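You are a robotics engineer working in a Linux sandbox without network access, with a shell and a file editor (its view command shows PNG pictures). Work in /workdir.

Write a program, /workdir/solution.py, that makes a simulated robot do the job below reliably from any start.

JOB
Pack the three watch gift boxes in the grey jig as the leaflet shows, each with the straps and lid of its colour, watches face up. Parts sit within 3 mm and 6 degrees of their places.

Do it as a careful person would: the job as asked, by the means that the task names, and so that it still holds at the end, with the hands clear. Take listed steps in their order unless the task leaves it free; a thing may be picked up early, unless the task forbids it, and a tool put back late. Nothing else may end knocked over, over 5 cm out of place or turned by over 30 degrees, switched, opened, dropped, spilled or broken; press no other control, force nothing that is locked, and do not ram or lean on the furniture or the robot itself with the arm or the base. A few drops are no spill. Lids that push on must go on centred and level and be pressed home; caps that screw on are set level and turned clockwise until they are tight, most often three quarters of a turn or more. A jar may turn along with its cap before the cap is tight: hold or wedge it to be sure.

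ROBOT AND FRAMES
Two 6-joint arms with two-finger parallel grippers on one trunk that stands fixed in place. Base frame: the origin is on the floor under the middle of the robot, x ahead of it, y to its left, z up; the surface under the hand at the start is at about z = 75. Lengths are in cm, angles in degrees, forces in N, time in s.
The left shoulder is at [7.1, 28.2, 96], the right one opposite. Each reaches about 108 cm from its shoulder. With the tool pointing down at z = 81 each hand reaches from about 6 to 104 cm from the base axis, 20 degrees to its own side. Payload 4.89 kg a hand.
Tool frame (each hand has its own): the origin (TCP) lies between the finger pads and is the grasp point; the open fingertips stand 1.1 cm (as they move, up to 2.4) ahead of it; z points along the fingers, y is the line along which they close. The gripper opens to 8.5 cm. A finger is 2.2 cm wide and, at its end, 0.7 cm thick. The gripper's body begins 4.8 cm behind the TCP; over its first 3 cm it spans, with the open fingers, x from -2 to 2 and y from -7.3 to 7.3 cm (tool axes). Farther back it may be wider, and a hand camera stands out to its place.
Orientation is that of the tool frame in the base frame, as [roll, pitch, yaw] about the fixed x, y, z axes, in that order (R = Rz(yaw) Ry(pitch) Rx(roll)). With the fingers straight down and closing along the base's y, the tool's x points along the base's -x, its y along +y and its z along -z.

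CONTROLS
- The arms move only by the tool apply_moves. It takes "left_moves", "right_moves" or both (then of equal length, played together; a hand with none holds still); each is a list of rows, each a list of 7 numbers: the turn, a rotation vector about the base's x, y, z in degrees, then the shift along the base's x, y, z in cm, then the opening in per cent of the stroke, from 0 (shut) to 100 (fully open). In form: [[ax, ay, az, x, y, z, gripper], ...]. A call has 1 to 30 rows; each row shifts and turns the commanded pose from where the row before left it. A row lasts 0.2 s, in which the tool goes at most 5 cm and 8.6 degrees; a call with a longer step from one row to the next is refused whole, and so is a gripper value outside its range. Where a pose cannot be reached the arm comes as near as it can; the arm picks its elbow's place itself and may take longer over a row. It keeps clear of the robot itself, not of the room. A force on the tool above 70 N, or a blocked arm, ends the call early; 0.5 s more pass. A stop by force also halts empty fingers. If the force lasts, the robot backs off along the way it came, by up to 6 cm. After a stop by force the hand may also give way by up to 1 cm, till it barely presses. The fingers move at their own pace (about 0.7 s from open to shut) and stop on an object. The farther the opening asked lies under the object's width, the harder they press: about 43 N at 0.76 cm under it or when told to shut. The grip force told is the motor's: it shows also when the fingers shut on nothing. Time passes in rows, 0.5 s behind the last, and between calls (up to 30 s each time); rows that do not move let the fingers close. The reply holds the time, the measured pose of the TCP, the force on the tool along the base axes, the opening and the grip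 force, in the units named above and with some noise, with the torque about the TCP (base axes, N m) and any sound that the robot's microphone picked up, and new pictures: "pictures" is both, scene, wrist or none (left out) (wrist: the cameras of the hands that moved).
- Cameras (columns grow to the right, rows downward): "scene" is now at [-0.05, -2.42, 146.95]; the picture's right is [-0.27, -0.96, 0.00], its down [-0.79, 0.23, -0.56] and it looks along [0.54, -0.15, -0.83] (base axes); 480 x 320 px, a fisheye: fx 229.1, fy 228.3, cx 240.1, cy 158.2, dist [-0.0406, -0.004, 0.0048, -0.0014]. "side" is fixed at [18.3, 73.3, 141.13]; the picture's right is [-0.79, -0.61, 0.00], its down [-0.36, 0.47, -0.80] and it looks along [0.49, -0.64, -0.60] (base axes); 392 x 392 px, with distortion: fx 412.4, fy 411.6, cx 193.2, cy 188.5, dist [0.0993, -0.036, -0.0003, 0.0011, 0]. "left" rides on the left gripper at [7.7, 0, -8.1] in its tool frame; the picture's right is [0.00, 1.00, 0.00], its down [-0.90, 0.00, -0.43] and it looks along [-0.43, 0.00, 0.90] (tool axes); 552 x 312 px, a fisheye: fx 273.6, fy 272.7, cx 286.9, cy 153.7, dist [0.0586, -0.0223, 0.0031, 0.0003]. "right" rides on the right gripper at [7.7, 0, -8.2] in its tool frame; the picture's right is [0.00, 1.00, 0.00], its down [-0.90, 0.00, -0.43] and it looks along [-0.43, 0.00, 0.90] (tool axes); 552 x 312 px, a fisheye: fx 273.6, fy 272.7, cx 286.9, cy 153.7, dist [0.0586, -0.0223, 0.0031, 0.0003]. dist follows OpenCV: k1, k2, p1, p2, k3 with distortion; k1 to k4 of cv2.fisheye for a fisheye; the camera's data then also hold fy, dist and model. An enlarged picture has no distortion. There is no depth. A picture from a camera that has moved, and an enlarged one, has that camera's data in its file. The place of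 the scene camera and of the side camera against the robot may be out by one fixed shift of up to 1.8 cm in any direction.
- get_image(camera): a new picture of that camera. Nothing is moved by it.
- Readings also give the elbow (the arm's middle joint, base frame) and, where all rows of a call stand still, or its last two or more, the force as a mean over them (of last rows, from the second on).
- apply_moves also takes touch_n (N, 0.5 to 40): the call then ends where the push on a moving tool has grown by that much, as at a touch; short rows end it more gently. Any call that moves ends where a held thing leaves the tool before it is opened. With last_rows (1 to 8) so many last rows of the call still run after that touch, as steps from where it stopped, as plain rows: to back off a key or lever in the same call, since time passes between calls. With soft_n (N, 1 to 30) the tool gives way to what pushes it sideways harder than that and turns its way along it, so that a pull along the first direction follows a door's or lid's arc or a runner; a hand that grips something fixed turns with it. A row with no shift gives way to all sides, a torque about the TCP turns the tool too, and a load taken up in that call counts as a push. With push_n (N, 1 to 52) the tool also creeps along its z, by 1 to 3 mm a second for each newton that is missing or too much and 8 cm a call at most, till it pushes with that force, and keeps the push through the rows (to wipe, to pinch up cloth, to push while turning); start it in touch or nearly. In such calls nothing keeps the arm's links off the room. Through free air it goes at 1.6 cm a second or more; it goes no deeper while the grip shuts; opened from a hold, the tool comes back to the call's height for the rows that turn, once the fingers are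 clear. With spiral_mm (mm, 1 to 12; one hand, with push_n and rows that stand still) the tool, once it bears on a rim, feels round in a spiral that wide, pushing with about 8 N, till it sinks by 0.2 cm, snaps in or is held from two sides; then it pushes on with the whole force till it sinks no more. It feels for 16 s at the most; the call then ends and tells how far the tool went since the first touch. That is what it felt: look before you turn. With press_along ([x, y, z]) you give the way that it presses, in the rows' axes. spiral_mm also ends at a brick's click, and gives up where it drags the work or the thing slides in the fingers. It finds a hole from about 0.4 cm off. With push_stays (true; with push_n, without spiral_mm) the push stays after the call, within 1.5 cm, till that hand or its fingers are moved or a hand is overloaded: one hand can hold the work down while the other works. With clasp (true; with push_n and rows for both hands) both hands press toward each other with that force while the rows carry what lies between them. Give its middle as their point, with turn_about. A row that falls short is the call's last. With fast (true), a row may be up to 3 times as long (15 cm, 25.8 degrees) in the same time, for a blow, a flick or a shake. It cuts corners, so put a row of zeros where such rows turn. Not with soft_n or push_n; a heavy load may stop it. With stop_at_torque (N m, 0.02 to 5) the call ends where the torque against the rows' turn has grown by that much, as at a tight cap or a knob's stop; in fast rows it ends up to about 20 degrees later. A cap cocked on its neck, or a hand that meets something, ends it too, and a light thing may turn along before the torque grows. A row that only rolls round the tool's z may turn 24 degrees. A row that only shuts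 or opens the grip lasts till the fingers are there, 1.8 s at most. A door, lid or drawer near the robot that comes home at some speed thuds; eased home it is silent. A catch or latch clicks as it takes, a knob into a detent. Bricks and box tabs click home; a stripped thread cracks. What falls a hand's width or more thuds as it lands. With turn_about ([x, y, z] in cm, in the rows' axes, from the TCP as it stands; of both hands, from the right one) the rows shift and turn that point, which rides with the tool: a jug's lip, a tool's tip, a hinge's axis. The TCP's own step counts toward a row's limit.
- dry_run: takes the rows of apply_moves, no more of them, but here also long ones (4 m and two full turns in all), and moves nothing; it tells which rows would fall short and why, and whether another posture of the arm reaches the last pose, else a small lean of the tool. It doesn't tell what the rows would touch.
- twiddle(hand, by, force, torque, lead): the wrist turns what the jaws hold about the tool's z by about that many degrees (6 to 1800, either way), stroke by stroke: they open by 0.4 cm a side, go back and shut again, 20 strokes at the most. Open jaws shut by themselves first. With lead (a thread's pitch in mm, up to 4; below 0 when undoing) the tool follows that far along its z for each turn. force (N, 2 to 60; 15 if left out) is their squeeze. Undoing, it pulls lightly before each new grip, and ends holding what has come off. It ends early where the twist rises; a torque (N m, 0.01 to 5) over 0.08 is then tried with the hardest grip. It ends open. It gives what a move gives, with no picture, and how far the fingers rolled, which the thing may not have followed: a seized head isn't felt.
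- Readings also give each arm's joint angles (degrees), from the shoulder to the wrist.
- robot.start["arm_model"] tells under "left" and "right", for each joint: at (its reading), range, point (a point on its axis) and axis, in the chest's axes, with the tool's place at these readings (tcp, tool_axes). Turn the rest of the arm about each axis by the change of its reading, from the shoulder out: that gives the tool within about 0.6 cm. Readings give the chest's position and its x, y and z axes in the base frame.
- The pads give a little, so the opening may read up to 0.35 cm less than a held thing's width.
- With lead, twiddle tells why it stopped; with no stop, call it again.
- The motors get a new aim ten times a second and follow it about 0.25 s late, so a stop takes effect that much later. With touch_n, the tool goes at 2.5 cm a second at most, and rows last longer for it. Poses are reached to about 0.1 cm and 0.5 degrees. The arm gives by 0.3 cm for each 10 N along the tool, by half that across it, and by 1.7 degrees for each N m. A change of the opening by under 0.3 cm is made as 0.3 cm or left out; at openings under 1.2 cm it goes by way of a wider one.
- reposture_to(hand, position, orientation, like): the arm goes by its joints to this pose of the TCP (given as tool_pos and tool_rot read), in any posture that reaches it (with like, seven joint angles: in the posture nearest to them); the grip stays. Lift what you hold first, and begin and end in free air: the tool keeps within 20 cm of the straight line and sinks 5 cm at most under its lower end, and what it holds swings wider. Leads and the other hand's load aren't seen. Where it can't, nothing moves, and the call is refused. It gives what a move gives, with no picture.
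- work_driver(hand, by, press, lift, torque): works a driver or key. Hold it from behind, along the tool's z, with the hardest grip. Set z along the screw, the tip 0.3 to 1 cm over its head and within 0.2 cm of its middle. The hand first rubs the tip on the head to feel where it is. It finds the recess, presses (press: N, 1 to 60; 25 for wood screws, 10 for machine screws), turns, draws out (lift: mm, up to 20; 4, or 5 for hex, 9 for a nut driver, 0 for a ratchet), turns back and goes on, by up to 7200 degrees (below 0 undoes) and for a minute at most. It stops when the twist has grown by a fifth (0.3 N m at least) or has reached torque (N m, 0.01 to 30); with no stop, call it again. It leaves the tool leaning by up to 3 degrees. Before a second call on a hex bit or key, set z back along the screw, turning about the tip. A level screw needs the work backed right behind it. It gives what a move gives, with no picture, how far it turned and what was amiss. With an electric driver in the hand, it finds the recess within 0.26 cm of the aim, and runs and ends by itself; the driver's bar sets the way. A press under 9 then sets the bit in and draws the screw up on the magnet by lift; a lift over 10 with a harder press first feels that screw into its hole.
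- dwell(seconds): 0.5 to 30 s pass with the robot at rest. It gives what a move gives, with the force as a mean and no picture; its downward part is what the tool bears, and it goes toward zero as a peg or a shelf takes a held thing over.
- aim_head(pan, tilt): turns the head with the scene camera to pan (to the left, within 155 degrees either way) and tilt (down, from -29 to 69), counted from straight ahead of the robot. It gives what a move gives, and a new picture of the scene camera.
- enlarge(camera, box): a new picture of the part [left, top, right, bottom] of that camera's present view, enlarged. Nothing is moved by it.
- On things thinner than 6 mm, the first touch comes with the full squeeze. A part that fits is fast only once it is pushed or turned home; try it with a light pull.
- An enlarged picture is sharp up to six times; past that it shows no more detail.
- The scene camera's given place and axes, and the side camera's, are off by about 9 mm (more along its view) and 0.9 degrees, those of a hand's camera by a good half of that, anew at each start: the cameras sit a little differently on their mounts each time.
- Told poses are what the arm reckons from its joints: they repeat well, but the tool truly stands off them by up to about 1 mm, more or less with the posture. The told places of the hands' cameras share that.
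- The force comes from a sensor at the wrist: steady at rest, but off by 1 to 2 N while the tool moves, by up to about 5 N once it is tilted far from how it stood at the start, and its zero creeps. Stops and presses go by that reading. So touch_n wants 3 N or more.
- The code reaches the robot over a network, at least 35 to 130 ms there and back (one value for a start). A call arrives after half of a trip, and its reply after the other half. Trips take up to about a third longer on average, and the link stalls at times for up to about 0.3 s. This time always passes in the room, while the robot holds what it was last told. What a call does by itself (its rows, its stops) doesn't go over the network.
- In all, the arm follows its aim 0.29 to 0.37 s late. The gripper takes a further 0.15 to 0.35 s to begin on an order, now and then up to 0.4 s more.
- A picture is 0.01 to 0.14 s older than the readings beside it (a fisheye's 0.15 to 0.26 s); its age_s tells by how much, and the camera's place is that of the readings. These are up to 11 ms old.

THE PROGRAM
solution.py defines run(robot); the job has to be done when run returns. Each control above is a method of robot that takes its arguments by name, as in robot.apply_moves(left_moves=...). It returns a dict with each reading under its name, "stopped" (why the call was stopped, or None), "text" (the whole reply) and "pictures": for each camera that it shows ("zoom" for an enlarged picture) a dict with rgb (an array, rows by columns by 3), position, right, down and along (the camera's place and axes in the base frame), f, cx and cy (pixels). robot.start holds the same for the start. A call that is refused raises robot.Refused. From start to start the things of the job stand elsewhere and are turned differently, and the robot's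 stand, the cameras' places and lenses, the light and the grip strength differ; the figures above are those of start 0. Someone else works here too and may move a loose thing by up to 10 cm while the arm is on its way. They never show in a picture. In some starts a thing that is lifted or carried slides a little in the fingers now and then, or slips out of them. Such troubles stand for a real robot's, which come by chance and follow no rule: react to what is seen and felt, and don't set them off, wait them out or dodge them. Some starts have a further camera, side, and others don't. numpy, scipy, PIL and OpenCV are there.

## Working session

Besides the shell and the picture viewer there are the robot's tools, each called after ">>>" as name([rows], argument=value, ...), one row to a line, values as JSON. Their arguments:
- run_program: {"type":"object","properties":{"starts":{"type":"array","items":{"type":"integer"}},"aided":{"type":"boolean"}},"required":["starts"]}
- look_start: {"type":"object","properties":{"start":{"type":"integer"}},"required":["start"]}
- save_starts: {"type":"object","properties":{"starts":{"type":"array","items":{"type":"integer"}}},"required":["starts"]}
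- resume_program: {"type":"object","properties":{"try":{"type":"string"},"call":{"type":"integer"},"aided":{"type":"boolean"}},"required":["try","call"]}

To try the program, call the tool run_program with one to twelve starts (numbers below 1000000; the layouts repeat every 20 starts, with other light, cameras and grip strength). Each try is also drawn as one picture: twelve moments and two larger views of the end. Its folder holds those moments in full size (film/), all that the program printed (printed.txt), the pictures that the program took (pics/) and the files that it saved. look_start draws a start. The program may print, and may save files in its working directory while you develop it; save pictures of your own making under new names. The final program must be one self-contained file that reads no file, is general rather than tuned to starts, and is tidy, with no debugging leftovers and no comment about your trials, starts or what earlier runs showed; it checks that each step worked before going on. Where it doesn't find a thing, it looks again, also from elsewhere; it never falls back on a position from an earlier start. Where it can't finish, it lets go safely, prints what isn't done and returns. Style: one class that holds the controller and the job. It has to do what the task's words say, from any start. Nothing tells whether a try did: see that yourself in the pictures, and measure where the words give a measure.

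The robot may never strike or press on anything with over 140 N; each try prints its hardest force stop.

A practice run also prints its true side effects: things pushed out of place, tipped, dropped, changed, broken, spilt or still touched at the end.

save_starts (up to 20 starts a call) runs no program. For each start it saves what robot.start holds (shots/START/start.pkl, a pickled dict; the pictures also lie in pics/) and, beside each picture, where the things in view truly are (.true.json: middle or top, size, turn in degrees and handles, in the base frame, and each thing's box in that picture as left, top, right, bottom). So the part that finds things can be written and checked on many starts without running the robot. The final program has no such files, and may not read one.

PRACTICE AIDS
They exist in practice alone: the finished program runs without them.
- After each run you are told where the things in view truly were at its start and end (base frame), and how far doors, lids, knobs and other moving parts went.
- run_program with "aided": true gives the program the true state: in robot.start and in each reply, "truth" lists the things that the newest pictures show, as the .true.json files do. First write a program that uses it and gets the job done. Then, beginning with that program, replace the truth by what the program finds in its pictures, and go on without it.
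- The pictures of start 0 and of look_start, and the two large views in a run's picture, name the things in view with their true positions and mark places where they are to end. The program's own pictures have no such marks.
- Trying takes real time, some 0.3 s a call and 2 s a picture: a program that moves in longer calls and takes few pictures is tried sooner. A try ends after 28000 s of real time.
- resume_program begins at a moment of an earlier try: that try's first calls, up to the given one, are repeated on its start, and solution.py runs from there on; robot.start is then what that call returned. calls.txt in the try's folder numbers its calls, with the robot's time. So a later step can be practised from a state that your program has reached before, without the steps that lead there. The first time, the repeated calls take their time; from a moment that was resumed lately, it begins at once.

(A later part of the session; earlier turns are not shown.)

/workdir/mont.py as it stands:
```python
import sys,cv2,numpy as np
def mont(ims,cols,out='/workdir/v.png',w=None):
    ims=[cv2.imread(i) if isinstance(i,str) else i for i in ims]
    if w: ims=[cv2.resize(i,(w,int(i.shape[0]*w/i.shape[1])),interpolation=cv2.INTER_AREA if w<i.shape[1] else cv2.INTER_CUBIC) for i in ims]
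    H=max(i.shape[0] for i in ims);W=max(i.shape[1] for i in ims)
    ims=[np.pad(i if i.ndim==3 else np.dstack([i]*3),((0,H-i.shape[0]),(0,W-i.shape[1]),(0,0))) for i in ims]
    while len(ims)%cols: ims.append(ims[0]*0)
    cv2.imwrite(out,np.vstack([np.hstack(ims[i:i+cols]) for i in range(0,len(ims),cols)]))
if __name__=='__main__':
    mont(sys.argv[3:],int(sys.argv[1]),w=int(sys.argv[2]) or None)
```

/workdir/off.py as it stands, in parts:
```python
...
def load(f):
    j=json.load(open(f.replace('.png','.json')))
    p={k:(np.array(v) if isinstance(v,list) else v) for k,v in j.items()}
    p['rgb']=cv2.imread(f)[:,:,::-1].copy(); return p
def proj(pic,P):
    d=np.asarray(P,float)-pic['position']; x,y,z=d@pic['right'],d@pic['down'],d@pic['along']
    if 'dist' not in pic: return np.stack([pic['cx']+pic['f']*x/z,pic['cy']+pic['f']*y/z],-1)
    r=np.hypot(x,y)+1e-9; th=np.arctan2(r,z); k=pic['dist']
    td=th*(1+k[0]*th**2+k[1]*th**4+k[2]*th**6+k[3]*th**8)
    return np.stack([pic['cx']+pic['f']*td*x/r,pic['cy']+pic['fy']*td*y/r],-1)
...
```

View /workdir/v.png

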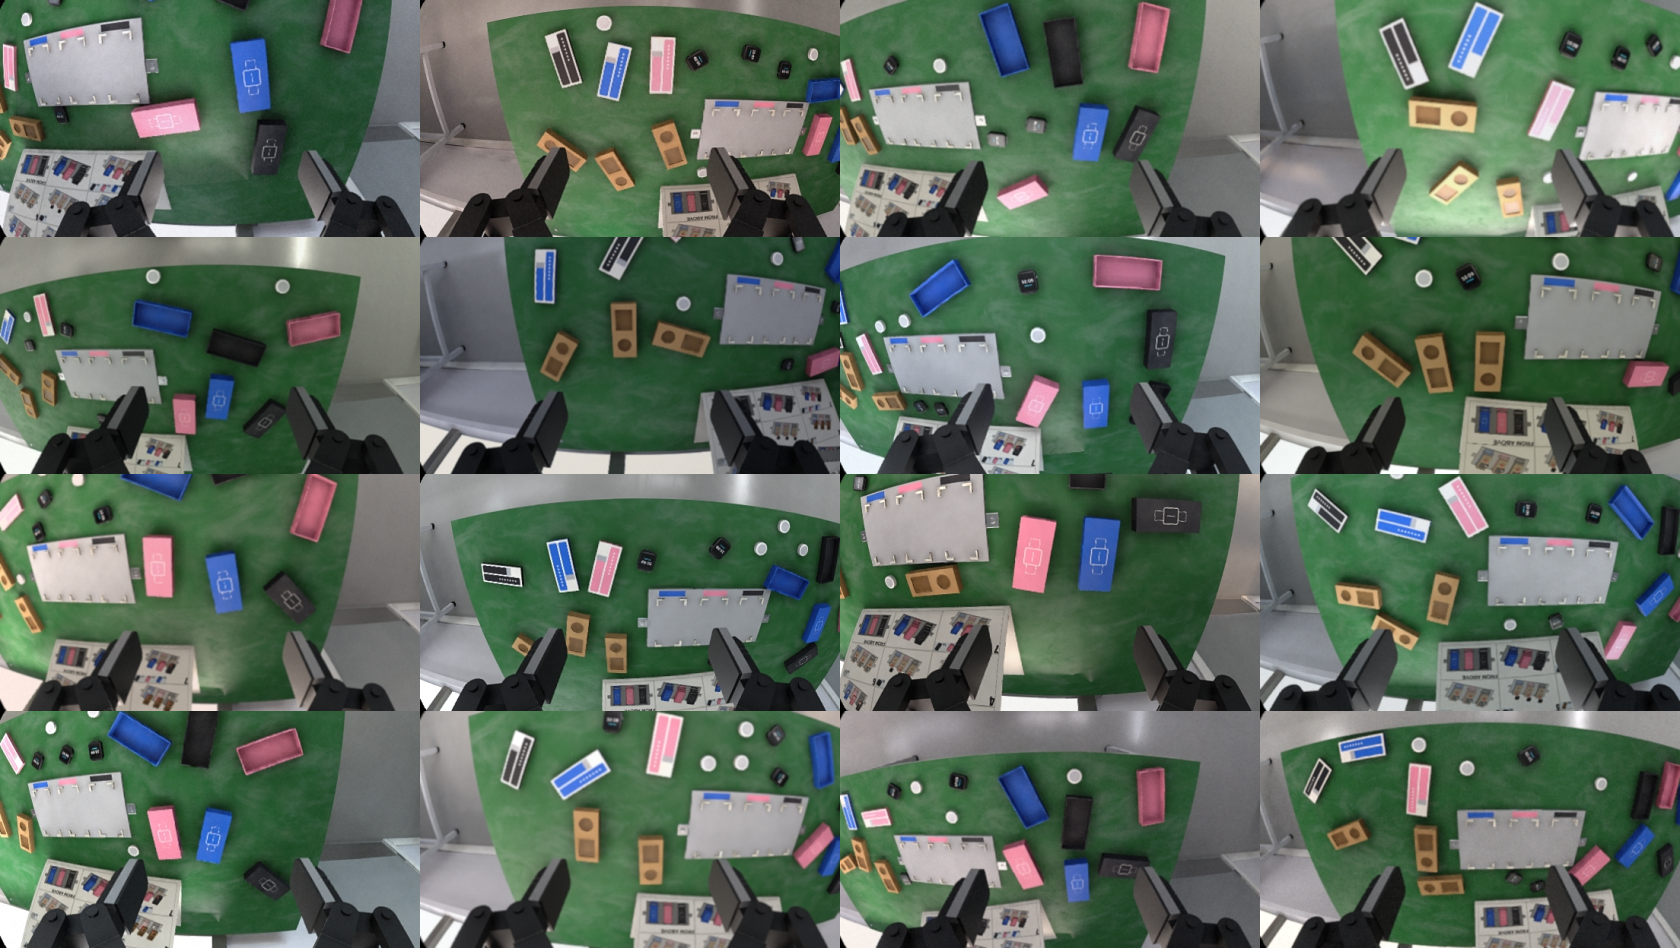

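```bash
cd /workdir; cat > gaps.py <<'E'
import json,glob,numpy as np
def truth(s):
    th={}
    for f in glob.glob(f'/workdir/shots/{s%20}/pics/*.true.json'):
        for t in json.load(open(f))['things']: th[(t['name'],tuple(t['centre']))]=t
    return list(th.values())
def outline(t):
    a=np.radians(t['yaw']);R=np.array([[np.cos(a),-np.sin(a)],[np.sin(a),np.cos(a)]]);w,l=np.array(t['size'][:2])/2
    u=np.linspace(-1,1,40)
    P=np.vstack([np.c_[u*w,u*0+l],np.c_[u*w,u*0-l],np.c_[u*0+w,u*l],np.c_[u*0-w,u*l]])
    if 'charger' in t['name']: P=P/np.linalg.norm(P,axis=1)[:,None]*w
    return P@R.T+t['centre'][:2]
if __name__=='__main__':
  for s in range(20):
    T=truth(s);O=[outline(t) for t in T]
    g=sorted((round(float(np.linalg.norm(O[i][:,None]-O[j],axis=2).min()),1),T[i]['name'][-6:],T[j]['name'][-6:]) for i in range(len(T)) for j in range(i))
    r=max((round(float(np.hypot(t['centre'][0]-6,abs(t['centre'][1])-42))),t['name'][-6:],t['centre'][:2]) for t in T)
    print(s,g[:2],r)
E
python3 gaps.py
cat > part_vision.py <<'E'
"""Packs three watch gift boxes in the jig, in the order that the leaflet shows.

Lengths are in cm and angles in degrees.  A pose is a 4 x 4 matrix.  The frame of a part lies in the
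middle of its underside, x along its length (away from the jig's tag once it is packed) and z up.  The
frame of a hand is its tool frame turned so that z is up and the camera looks along +x.
"""
from types import SimpleNamespace

import cv2
import numpy as np
from scipy.ndimage import gaussian_filter1d, maximum_filter
from scipy.spatial.transform import Rotation

HANDS = ('left', 'right')
COLOURS = ('black', 'pink', 'blue')
TOOL_TO_HAND = np.diag([-1.0, 1.0, -1.0])
STROKE = 8.5
TIP_REACH = ([0, 1.5, 2.8, 3.3, 4.5, 5.4, 6.5, 7.5, 8.5], [2.46, 2.45, 2.39, 2.34, 2.19, 2.03, 1.76, 1.45, 1.1])
PAD_HALF_WIDTH, PAD_THICKNESS = 1.1, 0.7
TABLE_Z = 75.0
PLATE_HEIGHT, NEST_PITCH, TAG_X = 0.6, 9.5, -7.51
LEAFLET_HALF_WIDTH, LEAFLET_HEIGHT, LEAFLET_LEAN = 21.0, 26.7, 14.7


# ---------------------------------------------------------------- poses

def pose(x=0.0, y=0.0, z=0.0, yaw=0.0, pitch=0.0, roll=0.0):
    matrix = np.eye(4)
    matrix[:3, :3] = Rotation.from_euler('xyz', [roll, pitch, yaw], degrees=True).as_matrix()
    matrix[:3, 3] = x, y, z
    return matrix


def coordinates(matrix):
    """The six numbers that pose() takes."""
    return np.r_[matrix[:3, 3], Rotation.from_matrix(matrix[:3, :3]).as_euler('xyz', degrees=True)[::-1]]


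def offset(origin, other):
    """The coordinates of one pose as seen from another."""
    return coordinates(np.linalg.inv(origin) @ other)


def carry(matrix, points):
    return np.asarray(points, float) @ matrix[:3, :3].T + matrix[:3, 3]


def corners(xs, ys, zs):
    return np.array([(x, y, z) for x in xs for y in ys for z in zs], float)


def tip_reach(gap):
    """How far the fingertips stand below the TCP at this opening."""
    return float(np.interp(gap, *TIP_REACH))


# ---------------------------------------------------------------- shapes of the things

def ring(half_x, half_y, radius=0.0, spacing=0.3):
    """Points round a rounded rectangle, with their outward normals; sharp corners are left out."""
    points, normals = [], []
    for quarter in range(4):
        out = np.array([np.cos(quarter * np.pi / 2), np.sin(quarter * np.pi / 2)])
        along = np.array([-out[1], out[0]])
        away, half = (half_y, half_x - radius) if quarter % 2 else (half_x, half_y - radius)
        count = int(round(2 * half / spacing))
        for step in range(count):
            points.append(out * away + along * half * ((2 * step + 1) / count - 1))
            normals.append(out)
        count = int(round(radius * np.pi / 2 / spacing))
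        for step in range(count):
            angle = (step + 0.5) / count * np.pi / 2
            normals.append(out * np.cos(angle) + along * np.sin(angle))
            points.append(out * (away - radius) + along * half + normals[-1] * radius)
    return np.array(points), np.array(normals)


def make_shape(length, width, height, radius=0.0, profile=None, marks=(), paint=(), spacing=0.3, middle=0.0):
    """Describes a slab by its edges and by the brightness pattern on its top.

    profile lists (inset, z) of the side from top to bottom; marks are the outlines on the top, as
    (x, y, half_x, half_y, radius); paint lists such outlines with a brightness and a line width.
    An edge point shows when one of the faces above and below it looks at the camera and the other doesn't.
    """
    rows = []
    up = np.array([0.0, 0.0, 1.0])

    def add(points, normals, z, above, below):
        count = len(points)
        rows.append(np.c_[points, np.full(count, z), -normals[:, 1], normals[:, 0], np.zeros(count),
                          np.broadcast_to(above, (count, 3)), np.broadcast_to(below, (count, 3))])

    points, normals = ring(length / 2, width / 2, radius, spacing)
    points[:, 0] += middle
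    profile = profile or [(0.0, height), (0.0, 0.0)]
    faces = [up] + [np.c_[normals * (z0 - z1), np.full(len(points), i0 - i1)]
                    for (i0, z0), (i1, z1) in zip(profile, profile[1:])] + [-up]
    for level, (inset, z) in enumerate(profile):
        sharp_top = level == 0 and len(profile) == 2
        add(points - inset * normals, normals, z, faces[level], -up if sharp_top else faces[level + 1])
    for x, y, half_x, half_y, bend in marks:
        points, normals = ring(half_x, half_y, bend, spacing)
        add(points + (x, y), normals, height, up, -up)
    edges = np.vstack(rows)

    x, y = np.meshgrid(np.arange(0.25 - length / 2, length / 2 - 0.25, 0.04),
                       np.arange(0.25 - width / 2, width / 2 - 0.25, 0.04), indexing='ij')
    pattern = np.zeros(x.shape, np.float32)
    for x0, y0, half_x, half_y, bend, value, line in paint:
        distance = outline_distance(x - x0, y - y0, half_x, half_y, bend)
        pattern[np.abs(distance) < line / 2 if line else distance < 0] = value
    inside = outline_distance(x, y, length / 2, width / 2, radius) < -0.2
    return SimpleNamespace(length=length, width=width, height=height, radius=radius, points=edges[:, :3],
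                           tangents=edges[:, 3:6], above=edges[:, 6:9], below=edges[:, 9:],
                           face=np.stack([x + middle, y, np.full(x.shape, height)], -1), pattern=pattern, inside=inside)


def outline_distance(x, y, half_x, half_y, radius=0.0):
    """Signed distance to a rounded rectangle round the origin."""
    dx, dy = np.abs(x) - half_x + radius, np.abs(y) - half_y + radius
    return np.hypot(np.maximum(dx, 0), np.maximum(dy, 0)) + np.minimum(np.maximum(dx, dy), 0) - radius


def make_leaflet():
    """The foot and the two slanting sides of the standing leaflet; its frame lies in the middle of the foot."""
    slant = np.array([LEAFLET_LEAN, 0.0, LEAFLET_HEIGHT])
    points = [(0.0, y, 0.2) for y in np.linspace(-1, 1, 60) * (LEAFLET_HALF_WIDTH - 0.5)]
    points += [slant * t + (0, side * LEAFLET_HALF_WIDTH, 0) for side in (-1, 1) for t in np.linspace(0.03, 0.6, 20)]
    tangents = np.array([(0.0, 1.0, 0.0)] * 60 + [slant / np.linalg.norm(slant)] * 40)
    up = np.tile([0.0, 0.0, 1.0], (100, 1))
    return SimpleNamespace(points=np.array(points), tangents=tangents, above=up, below=-up)


POCKETS = {'watch': (2.4, 0.0, 2.2, 1.7, 0.0), 'charger': (-3.0, 0.0, 1.46, 1.46, 1.46)}
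STRAPS = [(0.0, 1.03, 5.06, 0.86, 0.25), (1.65, -1.03, 3.42, 0.86, 0.25)]
WATCH_BAR = (-0.6, 0.0, 0.07, 0.66, 0.0)
CHARGER_DISC = (0.0, 0.0, 1.05, 1.05, 1.05)
SHAPES = {
    'bottom': make_shape(12.0, 5.4, 1.9, marks=[(0.0, 0.0, 5.85, 2.55, 0.0)]),
    'straps': make_shape(11.0, 4.5, 1.0, marks=STRAPS,
                         paint=[strap + (-1, 0) for strap in STRAPS] + [(-2.28, -1.03, 0.55, 0.94, 0.0, -0.5, 0)]),
    'inlay': make_shape(11.5, 4.9, 2.0, marks=POCKETS.values(), paint=[p + (-1, 0) for p in POCKETS.values()]),
    'watch': make_shape(3.76, 3.2, 1.1, 0.7, [(0.22, 1.1), (0.06, 0.98), (0.0, 0.8), (0.0, 0.35), (0.25, 0.0)],
                        marks=[WATCH_BAR], spacing=0.12,
                        paint=[WATCH_BAR + (1, 0), (0.16, 0.0, 0.28, 1.0, 0.0, 0.6, 0)]),
    'charger': make_shape(2.78, 2.78, 1.0, 1.39, marks=[CHARGER_DISC], paint=[CHARGER_DISC + (-1, 0)], spacing=0.12),
    'lid': make_shape(12.0, 5.4, 2.4, paint=[(2.15, 0.0, 0.8, 0.79, 0.1, 1, 0.08), (-2.15, 0.0, 0.8, 0.79, 0.1, 1, 0.08),
                                             (0.0, 0.0, 1.35, 1.31, 0.3, 1, 0.12), (0.0, 0.0, 0.78, 0.0, 0.0, 1, 0.08)]),
}
JIG = make_shape(15.4, 28.9, PLATE_HEIGHT, marks=[(TAG_X, k * NEST_PITCH, 0.65, 2.8, 0.0) for k in (-1, 0, 1)],
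                 spacing=0.5, middle=-0.75)
LEAFLET = make_leaflet()


def solid(kind):
    """The corners of the box that holds a part."""
    shape = SHAPES[kind]
    return corners((-shape.length / 2, shape.length / 2), (-shape.width / 2, shape.width / 2), (0, shape.height))


def finger_blocks(gap):
    """Convex blocks, in the hand's frame, that hold the fingers and their links."""
    inner, tip = gap / 2, -tip_reach(gap)
    blocks = []
    for side in (-1, 1):
        pad = np.vstack([corners((-1.15, 1.15), (inner, inner + 0.75), (tip,)),
                         corners((-1.15, 1.15), (inner, inner + 1.6), (tip + 3.8,))])
        link = np.vstack([corners((-1.6, 1.6), (inner + 0.3, inner + 2.4), (tip + 3.6,)),
                          corners((-2.0, 2.0), (min(inner, 2.0), inner + 3.4), (tip + 5.6,))])
        blocks += [pad * (1, side, 1), link * (1, side, 1)]
    return blocks


# ---------------------------------------------------------------- pictures

def project(view, points):
    """Pixels of points in an enlarged picture, with pixel middles at whole numbers."""
    local = (np.asarray(points, float) - view.camera[:3, 3]) @ view.camera[:3, :3]
    return local[..., :2] / np.maximum(local[..., 2:], 0.5) * view.f + view.centre


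def sample(image, pixels, outside=0):
    flat = pixels.reshape(pixels.shape[0], -1, 2).astype(np.float32)
    values = cv2.remap(image, flat[..., 0], flat[..., 1], cv2.INTER_LINEAR, borderValue=(outside,) * 4)
    return values.reshape(pixels.shape[:-1] + image.shape[2:])


def cover(view, blocks, margin=0.0):
    """The mask of the pixels that these convex blocks take up, grown by a margin in cm."""
    mask = np.zeros(view.rgb.shape[:2], np.uint8)
    for block in blocks:
        hull = cv2.convexHull(np.round(project(view, block)).astype(np.int32))
        cv2.fillConvexPoly(mask, hull, 1)
        if margin:
            cv2.polylines(mask, [hull], True, 1, int(np.ceil(2 * margin * pixels_per_cm(view, block))))
    return mask > 0


def pixels_per_cm(view, points):
    return view.f / max(float((np.mean(points, 0) - view.camera[:3, 3]) @ view.camera[:3, 2]), 2.0)


def shows(view, points):
    """Which points lie in the picture and are not behind the fingers or what they hold."""
    points = np.asarray(points, float)
    return sample(view.clear, project(view, points.reshape(-1, 1, 3))).reshape(points.shape[:-1]) > 0.99


def colour_maps(rgb):
    """How much each pixel looks like each material, from 0 to 1."""
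    def ramp(value, low, high):
        return np.clip((value - low) / (high - low), 0, 1)

    smooth = cv2.GaussianBlur(rgb, (0, 0), 1.0)
    level = np.log(smooth + 8)
    red, blue = level[..., 0] - level[..., 1], level[..., 2] - level[..., 1]
    maps = {'green': ramp(-red - blue, 0.14, 0.3) * ramp(-np.maximum(red, blue), -0.02, 0.05),
            'blue': ramp(blue, 0.15, 0.3) * ramp(-red, 0.02, 0.15),
            'pink': ramp(red, 0.08, 0.17) * ramp(blue, -0.07, 0.0) * ramp(smooth[..., 0], 45, 75),
            'brown': ramp(red - blue, 0.15, 0.3) * ramp(-blue, 0.03, 0.11) * ramp(red, -0.06, 0.02)}
    maps['neutral'] = np.clip(1 - sum(maps.values()), 0, 1)
    maps['white'] = maps['neutral'] * ramp(smooth.max(-1), 80, 125)
    maps['black'] = maps['neutral'] - maps['white']
    return maps


def edge_strength(view, shape, where, reach, lowest):
    """For the shape's edge points that show: the picture's gradient across them, within reach (cm)."""
    sight = carry(np.linalg.inv(where), view.camera[:3, 3]) - shape.points
    seen = ((sight * shape.above).sum(1) > 0) != ((sight * shape.below).sum(1) > 0)
    seen &= (shape.points[:, 2] >= lowest) & shows(view, carry(where, shape.points))
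    if not seen.any():
        return None
    points = shape.points[seen]
    pixels = project(view, carry(where, points))
    along = project(view, carry(where, points + 0.01 * shape.tangents[seen])) - pixels
    along /= np.linalg.norm(along, axis=1, keepdims=True) + 1e-9
    across = along[:, ::-1] * (-1, 1)
    scale = pixels_per_cm(view, carry(where, points))
    count = int(2 * (reach * scale + 4))
    steps = np.arange(-count, count + 1) / 2
    grid = pixels[:, None] + steps[:, None] * across[:, None]
    profile = sample(view.rgb, grid[:, :, None] + np.arange(-2, 3)[:, None] * along[:, None, None]).mean(2)
    slope = np.linalg.norm(gaussian_filter1d(profile, 1.8, axis=1, order=1, mode='nearest'), axis=2) * 2
    slope *= 100 / np.sqrt(100 * (profile.mean(2) + 20))
    peak = (slope == maximum_filter(slope, (1, 5))) & (sample(view.clear, grid) > 0.99)
    peak[:, :3] = peak[:, -3:] = False
    before, after = np.roll(slope, 1, 1), np.roll(slope, -1, 1)
    places = steps + 0.25 * (after - before) / np.maximum(2 * slope - before - after, 1e-6) * peak
    return SimpleNamespace(points=points, pixels=pixels, across=across, places=places, scale=scale,
                           strength=peak * slope ** 2 / (slope ** 2 + 6.0 ** 2))


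def fit_edges(shape, scene, start, spread, reaches, lowest=-1.0):
    """Adjusts parameters until the shape's edges lie on edges in the pictures.

    scene(parameters) gives the (view, pose) pairs; spread is how far each parameter may be from its
    start, 0 to keep it.  Returns the parameters and the share of the edge points that found an edge.
    """
    start, spread = np.array(start, float), np.array(spread, float)
    free = np.flatnonzero(spread)
    values, support = start.copy(), 0.0
    for reach in reaches:
        cuts = [edge_strength(view, shape, where, 2 * reach, lowest) for view, where in scene(values)]
        if sum(len(cut.points) for cut in cuts if cut) < 10:
            return values, 0.0

        def shifts(parameters):
            return [((project(view, carry(where, cut.points)) - cut.pixels) * cut.across).sum(1)
                    for (view, where), cut in zip(scene(parameters), cuts) if cut]

        slopes = np.stack([np.concatenate(shifts(values + 1e-3 * np.eye(len(values))[k])) / 1e-3 for k in free], 1)
        for _ in range(3):
            misses, weights, found = [], [], []
            for cut, shift in zip(filter(None, cuts), shifts(values)):
                width = max(reach * cut.scale, 0.8)
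                miss = cut.places - shift[:, None]
                liking = cut.strength * np.exp(-0.5 * (miss / width) ** 2)
                best = np.arange(len(miss)), liking.argmax(1)
                misses.append(miss[best])
                found.append(liking[best])
                weights.append(liking[best] / width ** 2)
            misses, weights = np.concatenate(misses), np.concatenate(weights)
            normal = slopes.T @ (slopes * weights[:, None]) + np.diag(spread[free] ** -2.0)
            values[free] += np.linalg.solve(normal, slopes.T @ (weights * misses) - (values - start)[free] / spread[free] ** 2)
            support = float(np.concatenate(found).mean())
    return values, support


def search_edges(shape, views, where, ranges, lowest=-1.0):
    """The pose near this one whose edges meet the most edges in the pictures; ranges are per coordinate."""
    size = np.ptp(shape.points[:, :2], axis=0).max() / 2
    free = np.flatnonzero(ranges)
    lever = np.array([1, 1, 1] + [np.radians(size)] * 3)
    step = max(ranges * lever) / 8
    axes = [np.linspace(-ranges[k], ranges[k], 2 * int(np.ceil(ranges[k] * lever[k] / step)) + 1) for k in free]
    trials = np.stack(np.meshgrid(*axes, indexing='ij'), -1).reshape(-1, len(free))
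    scores = -1e-3 * ((trials / np.array(ranges)[free]) ** 2).sum(1)
    for view in views:
        cut = edge_strength(view, shape, where, 14 * step, lowest)
        if cut is None:
            continue
        moved = [project(view, carry(where @ pose(*1e-3 * np.eye(6)[k]), cut.points)) for k in free]
        slopes = np.stack([((pixels - cut.pixels) * cut.across).sum(1) / 1e-3 for pixels in moved])
        width = max(1.2 * step * cut.scale, 1.5)
        span = np.arange(-int(2 * width), int(2 * width) + 1)
        table = np.max([np.roll(cut.strength, k, 1) * np.exp(-0.5 * (k / width) ** 2) for k in span], 0)
        columns = np.clip(np.rint(2 * trials @ slopes).astype(int) + table.shape[1] // 2, 0, table.shape[1] - 1)
        scores += table[np.arange(len(table)), columns].sum(1)
    change = np.zeros(6)
    change[free] = trials[scores.argmax()]
    return where @ pose(*change)


def locate(shape, views, where, spread, ranges=None, lowest=-1.0):
    """Refines a pose from pictures.  Returns the pose and the share of its edges that were found."""
    first = 0.04
    if ranges is not None:
        where = search_edges(shape, views, where, np.array(ranges, float), lowest)
        first = max(max(ranges[:3]) / 8, 0.06)
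    change, support = fit_edges(shape, lambda c: [(view, where @ pose(*c)) for view in views], np.zeros(6), spread,
                                (first, first / 2, 0.025), lowest)
    return where @ pose(*change), support


def pattern_match(view, shape, where):
    """Correlation of the top's expected brightness pattern with the picture."""
    points = carry(where, shape.face)
    used = shape.inside & shows(view, points)
    blur = max(1.0, 22 / pixels_per_cm(view, where[None, :3, 3]))
    expected = cv2.GaussianBlur(shape.pattern, (0, 0), blur)[used]
    if used.sum() < 0.3 * shape.inside.sum() or expected.std() < 1e-3:
        return 0.0
    found = cv2.GaussianBlur(sample(view.rgb, project(view, points))[..., 1], (0, 0), 1.0)[used]
    level = np.c_[np.ones(len(found)), shape.face[used][:, :2]]
    expected, found = (v - level @ np.linalg.lstsq(level, v, rcond=None)[0] for v in (expected, found))
    return float(expected @ found / (np.linalg.norm(expected) * np.linalg.norm(found) + 1e-6))


def share(view, shape, where, material):
    """How much of the top that shows has this material's colour."""
    points = carry(where, shape.face[::3, ::3][shape.inside[::3, ::3]])
    points = points[shows(view, points)]
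    return float(sample(view.colours[material], project(view, points[:, None])).mean()) if len(points) else 0.0
E
cat > ov.py <<'E'
from part_vision import *
import json,glob
from mont import mont
def mkview(f,gap=8.5,cal=np.zeros(6)):
    j=json.load(open(f.replace('.png','.json')));rgb=cv2.imread(f)[:,:,::-1].astype(np.float32)
    cam=np.eye(4);cam[:3,:3]=Rotation.from_matrix(np.c_[j['right'],j['down'],j['along']]).as_matrix();cam[:3,3]=j['position']
    M=np.eye(4);M[:3,:3]=np.c_[[0,1,0],[.903,0,.4295],[.4295,0,-.903]];M[:3,3]=(-7.7,0,8.1)
    v=SimpleNamespace(rgb=rgb,camera=cam@pose(*cal),told=cam,f=j['f'],centre=np.array([j['cx'],j['cy']])-.5,hand=cam@np.linalg.inv(M),colours=colour_maps(rgb))
    v.clear=(~cover(v,[carry(v.hand,b) for b in finger_blocks(gap)],.35)).astype(np.float32)
    return v
def show(v): 
    im=v.rgb[:,:,::-1].astype(np.uint8).copy()
    c,_=cv2.findContours((v.clear<.5).astype(np.uint8),0,1);cv2.drawContours(im,c,-1,(0,255,255),1);return im
def classes(v):
    col={'green':(0,90,0),'blue':(255,60,0),'pink':(180,100,255),'brown':(0,130,200),'white':(255,255,255),'black':(0,0,0)}
    return np.clip(sum(v.colours[k][...,None]*np.array(c) for k,c in col.items()),0,255).astype(np.uint8)
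def draw(im,v,shape,T,col=(0,0,255),k=1):
    s=carry(np.linalg.inv(T),v.camera[:3,3])-shape.points
    seen=((s*shape.above).sum(1)>0)!=((s*shape.below).sum(1)>0)
    for u in project(v,carry(T,shape.points[seen])):
        u=(u+.5)*k-.5
        if abs(u).max()<5000: cv2.circle(im,(int(round(u[0]*8)),int(round(u[1]*8))),5,col,-1,cv2.LINE_AA,3)
E
python3 -c "
from ov import *
f=[sorted(glob.glob(f'runs/007_start{s}/pics/*zoom.png'))[k] for s,k in((20,7),(21,4),(22,4),(22,6))]
V=[mkview(i) for i in f]
mont([show(v) for v in V]+[classes(v) for v in V],4,w=420)"
```

```text
0 [(2.4, 'bottom', 'bottom'), (2.5, ' inlay', ' inlay')] (90, 'twatch', [86.7, -2.8])
1 [(2.0, ' inlay', ' inlay'), (3.2, 'harger', 'harger')] (75, 'ox lid', [81.1, 37.8])
2 [(2.4, ' inlay', ' inlay'), (2.6, 'harger', 'twatch')] (76, ' inlay', [81.8, -44.7])
3 [(1.9, 'p pack', 'twatch'), (2.1, ' inlay', ' inlay')] (88, 'harger', [88.7, -12.3])
4 [(2.3, 'p pack', 'p pack'), (2.8, ' inlay', ' inlay')] (82, 'ox lid', [87.2, 32.9])
5 [(1.8, ' inlay', 'p pack'), (3.4, 'bottom', 'bottom')] (94, 'harger', [91.0, -1.2])
6 [(1.7, 'p pack', 'p pack'), (1.7, 'twatch', 'p pack')] (84, 'twatch', [82.1, -5.6])
7 [(2.1, 'p pack', 'p pack'), (3.2, ' inlay', ' inlay')] (75, 'twatch', [70.2, -3.1])
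8 [(1.8, ' inlay', 'p pack'), (2.3, 'twatch', 'twatch')] (78, 'twatch', [78.8, -13.1])
9 [(2.6, ' inlay', ' inlay'), (2.6, 'bottom', 'bottom')] (76, ' inlay', [75.0, -11.2])
10 [(2.6, 'twatch', 'twatch'), (2.8, 'bottom', 'bottom')] (68, ' inlay', [68.9, -17.4])
11 [(1.8, 'p pack', 'p pack'), (3.4, 'twatch', 'p pack')] (88, 'twatch', [85.3, 4.1])
12 [(2.2, 'bottom', 'twatch'), (2.2, 'p pack', ' inlay')] (78, ' inlay', [73.1, -2.6])
13 [(1.7, ' inlay', ' inlay'), (1.8, 'bottom', 'twatch')] (83, 'twatch', [79.0, 2.0])
14 [(1.9, ' inlay', 'p pack'), (2.3, 'bottom', 'bottom')] (82, 'ox lid', [87.2, 52.3])
15 [(2.7, 'p pack', ' inlay'), (2.8, 'harger', 'twatch')] (75, 'ox lid', [80.2, 33.1])
16 [(2.0, ' inlay', ' inlay'), (2.7, 'harger', 'bottom')] (79, 'twatch', [78.7, -11.3])
17 [(2.5, 'harger', 'p pack'), (2.6, ' inlay', ' inlay')] (86, 'twatch', [85.7, 10.7])
18 [(1.7, ' inlay', 'p pack'), (3.1, 'harger', 'twatch')] (78, 'twatch', [78.6, -14.1])
19 [(1.5, 'twatch', 'twatch'), (2.6, ' inlay', ' inlay')] (84, 'harger', [79.9, 2.9])
```

View /workdir/v.png

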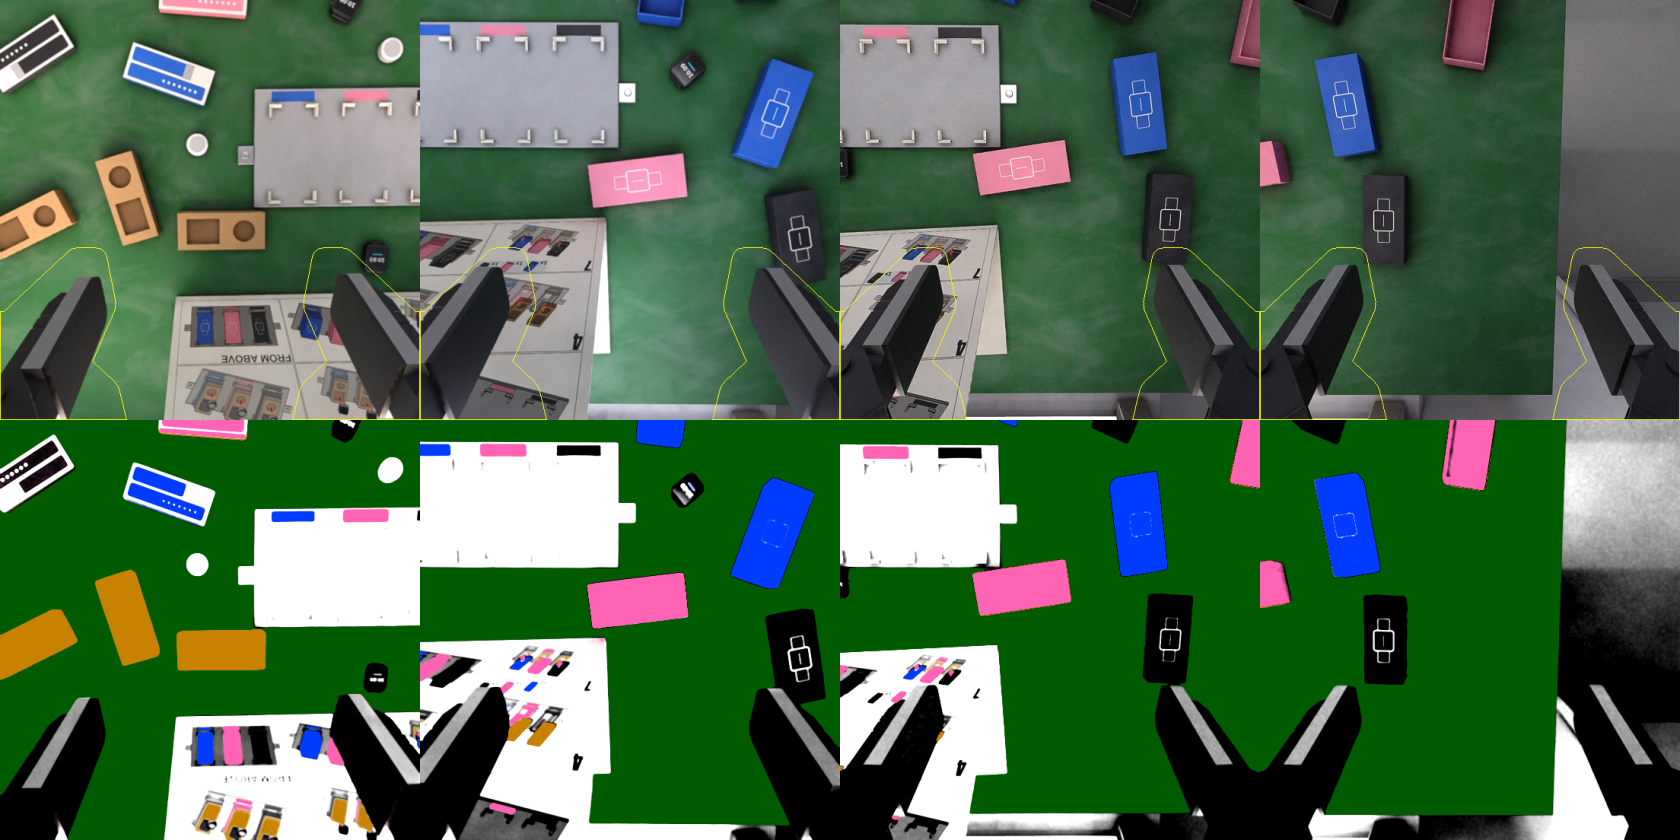

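```bash
cd /workdir
cat > part_find.py <<'E'


# ---------------------------------------------------------------- finding things

def top_view(views, materials, z, middle, half_size, cell):
    """The materials on a level square as seen from above, and a last layer that tells which cells show."""
    steps = np.arange(-half_size, half_size + cell / 2, cell)
    points = corners(middle[0] + steps, middle[1] + steps, (z,)).reshape(len(steps), len(steps), 3)
    total, weight = np.zeros(points.shape[:2] + (len(materials),), np.float32), np.zeros(points.shape[:2], np.float32)
    for view in views:
        sight = view.camera[:3, 3] - points
        steep = shows(view, points) * (sight[..., 2] / np.linalg.norm(sight, axis=2)) ** 12
        pixels = project(view, points)
        total += np.stack([sample(view.colours[m], pixels) for m in materials], -1) * steep[..., None]
        weight += steep
    layers = np.dstack([total / np.maximum(weight, 1e-9)[..., None], weight > 0]).astype(np.float32)
    return SimpleNamespace(layers=layers, points=points, cell=cell)


def rectangles(top, inner, border, yaws):
    """For each yaw: the layers' means inside a rectangle at each cell and in a border round it."""
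    size = len(top.layers)
    inner = np.array([2 * int(side / top.cell / 2) + 1 for side in inner[::-1]])
    outer = inner + 2 * int(border / top.cell)
    for yaw in yaws:
        turn = cv2.getRotationMatrix2D(((size - 1) / 2,) * 2, -yaw, 1.0)
        turned = cv2.warpAffine(top.layers, turn, (size, size))
        inside, both = (cv2.boxFilter(turned, -1, tuple(k), normalize=False, borderType=cv2.BORDER_CONSTANT)
                        for k in (inner, outer))
        means = inside / inner.prod(), (both - inside) / (outer.prod() - inner.prod())
        yield yaw, *(cv2.warpAffine(m, turn, (size, size), flags=cv2.WARP_INVERSE_MAP | cv2.INTER_LINEAR) for m in means)


def best_rectangles(top, inner, border, yaws, rate, least):
    """The peaks of rate(inside, border), which gives some layers of scores, as (layer, x, y, yaw), best first."""
    best = turns = None
    for yaw, inside, around in rectangles(top, inner, border, yaws):
        scores = rate(inside, around)
        if best is None:
            best, turns = scores, np.full(scores.shape, float(yaw))
        turns[scores > best] = yaw
        best = np.maximum(best, scores)
    span = int(min(inner) / top.cell)
    peaks = np.argwhere((best == maximum_filter(best, (span, span, 1))) & (best > least))
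    return [(k, *top.points[i, j, :2], turns[i, j, k]) for i, j, k in sorted(peaks, key=lambda p: -best[tuple(p)])]


def find_fixtures(views):
    """The poses of the jig and of the leaflet behind it, or None."""
    top = top_view(views, ['green'], TABLE_Z + 0.3, (68, 0), 60, 0.4)

    def apart(inside, around):
        return inside[..., 1:] - inside[..., :1] + around[..., :1] - 1

    found = best_rectangles(top, (15.4, 28.9), 1.6, range(-30, 31, 2), apart, 0.5)
    if not found:
        return None
    _, x, y, yaw = found[0]
    jig, support = locate(JIG, views, pose(x, y, TABLE_Z, yaw), (1, 1, 0, 3, 0, 0), (1.5, 1.5, 0, 4, 0, 0))
    for _, x, y, yaw in best_rectangles(top, (5.0, 42.0), 1.6, range(-30, 31, 2), apart, 0.2):
        if x > jig[0, 3] + 8 and abs(y - jig[1, 3]) < 35 and support > 0.2:
            foot = pose(x, y, TABLE_Z, yaw) @ pose(-2.5)
            return jig, locate(LEAFLET, views, foot, (1, 1, 0, 3, 0, 0), (2.5, 2.5, 0, 4, 0, 0))[0]
    return None


def leaflet_block(leaflet):
    points = np.vstack([corners((0, 1.35 * LEAFLET_LEAN), (-LEAFLET_HALF_WIDTH, LEAFLET_HALF_WIDTH), (0,)),
                        corners((LEAFLET_LEAN,), (-LEAFLET_HALF_WIDTH, LEAFLET_HALF_WIDTH), (LEAFLET_HEIGHT,))])
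    return carry(leaflet, points)


def examine(view, kinds, colour, x, y, yaw, floor):
    """Which of these kinds of part lies about here, and exactly how.  None if none of them fits."""
    parts = []
    for kind in kinds:
        shape = SHAPES[kind]
        turns = {'straps': (0, 180), 'inlay': (0, 180), 'watch': (0, 45, 90, 135, 180, 225, 270, 315)}.get(kind, (0,))
        ranges = (1.2, 1.2, 0, 9, 0, 0) if shape.length > 5 else (0.8, 0.8, 0, 25 * (kind == 'watch'), 0, 0)
        for turn in turns:
            where, support = locate(shape, [view], pose(x, y, floor, yaw + turn),
                                    (0.3, 0.3, 0.15, 5 * (kind != 'charger'), 0, 0), ranges)
            part = judge(view, kind, colour, where, support)
            if part:
                parts.append(part)
    return max(parts, key=lambda part: part.score, default=None)


def judge(view, kind, colour, where, support):
    """The part with a score, if the picture bears out its colour, edges and pattern at this pose."""
    shape = SHAPES[kind]
    if shows(view, carry(where, shape.face[::5, ::5])).mean() < 0.9:
        return None
    material = colour or {'inlay': 'brown'}.get(kind, 'neutral')
    amount = share(view, shape, where, material)
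    if colour == 'black' and kind != 'straps':
        amount = max(amount, share(view, shape, where, 'neutral') - 0.15)
    if kind == 'bottom':
        logo = pattern_match(view, SHAPES['lid'], where @ pose(z=shape.height - SHAPES['lid'].height))
        match = 0.5 - max(logo, 0) - share(view, shape, where, 'white')
    else:
        match = pattern_match(view, shape, where)
    if support < 0.3 or match < 0.35 or amount < (0.4 if kind == 'straps' else 0.7):
        return None
    return SimpleNamespace(kind=kind, colour=colour, pose=where, score=support + match, support=support, match=match)


def find_parts(view, middle, radius, floor=TABLE_Z, kinds=SHAPES):
    """The parts that show whole in this picture, within radius of a point and lying flat at this height."""
    top = top_view([view], COLOURS + ('brown', 'white'), floor + 1.5, middle, radius + 7, 0.25)

    def long_part(inside, around):
        pale = (inside[..., 4:5] - around[..., 4:5]) * (1, 1, 1, 0)
        return (inside[..., :4] - around[..., :4] + np.maximum(pale, 0)) * (inside[..., :4] > 0.35)

    def small_part(inside, around):
        dark, pale = inside[..., 0] - around[..., 0], inside[..., 4] - around[..., 4]
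        return np.maximum(dark + pale, dark)[..., None]

    guesses = [(('inlay',) if k == 3 else ('bottom', 'straps', 'lid'), None if k == 3 else COLOURS[k], x, y, yaw)
               for k, x, y, yaw in best_rectangles(top, (11.8, 5.2), 1.0, range(0, 180, 6), long_part, 0.5)]
    guesses += [(('watch', 'charger'), None, x, y, yaw)
                for _, x, y, yaw in best_rectangles(top, (3.4, 3.0), 1.0, range(0, 180, 30), small_part, 0.5)]
    parts = []
    for choices, colour, x, y, yaw in guesses:
        if np.hypot(x - middle[0], y - middle[1]) > radius or any(covers(part, (x, y)) for part in parts):
            continue
        if any(kind in kinds for kind in choices):
            parts += filter(None, [examine(view, choices, colour, x, y, yaw, floor)])
    return parts


def distance_to(part, points):
    """How far points lie outside a part's outline, seen from above."""
    shape = SHAPES[part.kind]
    local = (np.asarray(points)[..., :2] - part.pose[:2, 3]) @ part.pose[:2, :2]
    return outline_distance(local[..., 0], local[..., 1], shape.length / 2, shape.width / 2, shape.radius)


def covers(part, point):
    return distance_to(part, point) < 0
E
cat > tfind.py <<'E'
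from ov import *
import time,sys,gaps
exec(open('part_find.py').read())
def check(parts,s):
    T=gaps.truth(s);out=[]
    for p in parts:
        c=coordinates(p.pose);t=min(T,key=lambda t:np.hypot(*(t['centre'][:2]-c[:2])));d=c[:2]-t['centre'][:2]
        per={'bottom':180,'lid':180,'charger':1}.get(p.kind,360);dy=(c[3]-90-t['yaw']+per/2)%per-per/2
        ok=np.hypot(*d)<1.5 and {'straps':'pack'}.get(p.kind,p.kind) in t['name'] and (p.colour or '') in t['name'] and abs(dy)<4
        out.append((ok,p.kind,p.colour,c[:4].round(1).tolist(),d.round(1).tolist(),round(dy,1),round(p.support,2),round(p.match,2)))
    return out
if __name__=='__main__':
  for s in(20,21,22):
    V=[mkview(f) for f in sorted(glob.glob(f'runs/007_start{s}/pics/*zoom.png'))]
    t=time.time();jig,leaf=find_fixtures(V);print(coordinates(jig).round(1),coordinates(leaf).round(1),time.time()-t)
    A=[]
    for v in V:
        v.clear*=~cover(v,[leaflet_block(leaf)])
        A+=check(find_parts(v,v.camera[:2,3],32),s)
    print(time.time()-t,len(A))
    for k in SHAPES: print(k,len([a for a in A if a[1]==k]),np.min([a[-2:] for a in A if a[1]==k],0))
    for a in A:
        if not a[0]: print(a)
E
python3 tfind.py
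```

```text
Traceback (most recent call last):
  File "/workdir/tfind.py", line 15, in <module>
    t=time.time();jig,leaf=find_fixtures(V);print(coordinates(jig).round(1),coordinates(leaf).round(1),time.time()-t)
                           ~~~~~~~~~~~~~^^^
  File "<string>", line 50, in find_fixtures
  File "<string>", line 12, in top_view
  File "/workdir/part_vision.py", line 206, in shows
    return sample(view.clear, project(view, points.reshape(-1, 1, 3))).reshape(points.shape[:-1]) > 0.99
           ~~~~~~^^^^^^^^^^^^^^^^^^^^^^^^^^^^^^^^^^^^^^^^^^^^^^^^^^^^^
  File "/workdir/part_vision.py", line 184, in sample
    values = cv2.remap(image, flat[..., 0], flat[..., 1], cv2.INTER_LINEAR, borderValue=(outside,) * 4)
cv2.error: OpenCV(4.12.0) /io/opencv/modules/imgproc/src/imgwarp.cpp:1713: error: (-215:Assertion failed) dst.cols < SHRT_MAX && dst.rows < SHRT_MAX && src.cols < SHRT_MAX && src.rows < SHRT_MAX in function 'remap'
```

```bash
cd /workdir; python3 - <<'E'
s=open('part_vision.py').read()
a=s.index('def sample(');b=s.index('def cover(')
s=s[:a]+'''def sample(image, pixels):
    """The image's values at these pixels; zero outside it."""
    count = pixels.size // 2
    flat = np.resize(pixels.astype(np.float32), (count // 256 + 1, 256, 2))
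    values = cv2.remap(image, flat, None, cv2.INTER_LINEAR)
    return values.reshape(flat.size // 2, -1)[:count].reshape(pixels.shape[:-1] + image.shape[2:])


'''+s[b:]
s=s.replace('''    points = np.asarray(points, float)
    return sample(view.clear, project(view, points.reshape(-1, 1, 3))).reshape(points.shape[:-1]) > 0.99''','''    return sample(view.clear, project(view, points)) > 0.99''').replace('project(view, points[:, None])','project(view, points)')
open('part_vision.py','w').write(s)
s=open('part_find.py').read()
s=s.replace("locate(JIG, views, pose(x, y, TABLE_Z, yaw), ","locate(JIG, views, pose(x, y, TABLE_Z, yaw) @ pose(0.75), ")
open('part_find.py','w').write(s)
E
python3 tfind.py
```

```text
[72.1 -5.6 75.   0.5  0.   0. ] [ 80.6 -39.   75.    1.9   0.    0. ] 0.5095548629760742
19.16728663444519 43Traceback (most recent call last):
  File "/workdir/tfind.py", line 21, in <module>
    for k in SHAPES: print(k,len([a for a in A if a[1]==k]),np.min([a[-2:] for a in A if a[1]==k],0))
                                                            ~~~~~~^^^^^^^^^^^^^^^^^^^^^^^^^^^^^^^^^^
    return _wrapreduction(a, np.minimum, 'min', axis, None, out,
                          keepdims=keepdims, initial=initial, where=where)
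    return ufunc.reduce(obj, axis, dtype, out, **passkwargs)
           ~~~~~~~~~~~~^^^^^^^^^^^^^^^^^^^^^^^^^^^^^^^^^^^^^
ValueError: zero-size array to reduction operation minimum which has no identity
```

```bash
cd /workdir; python3 -c "
from tfind import *
ims=[]
for s in (20,21,22):
    V=[mkview(f) for f in sorted(glob.glob(f'runs/007_start{s}/pics/*zoom.png'))]
    top=top_view(V, ['green'], TABLE_Z + 0.3, (68, 0), 60, 0.4)
    ims.append((np.dstack([top.layers[...,1]*.5,top.layers[...,0],top.layers[...,0]*0])[::-1,::-1]*255).astype(np.uint8))
    print(np.round(best_rectangles(top, (5.0, 42.0), 1.6, range(-30, 31, 2), lambda inside,around:inside[..., 1:] - inside[..., :1] + around[..., :1] - 1, 0.2)[:4],1))
mont(ims,3,w=450)"
```

```text
[[  0.   43.6 -37.6   0. ]
 [  0.   42.8  26.8   0. ]
 [  0.   82.4 -37.2  -2. ]
 [  0.   43.2 -12.    2. ]]
[[  0.   82.   -8.    2. ]
 [  0.   33.6 -33.2   0. ]
 [  0.   33.2  28.    0. ]
 [  0.   32.8  18.    0. ]]
[[  0.   83.6 -12.    4. ]
 [  0.   32.8  26.4   0. ]
 [  0.   33.6 -37.6   0. ]
 [  0.   56.  -10.    0. ]]
```

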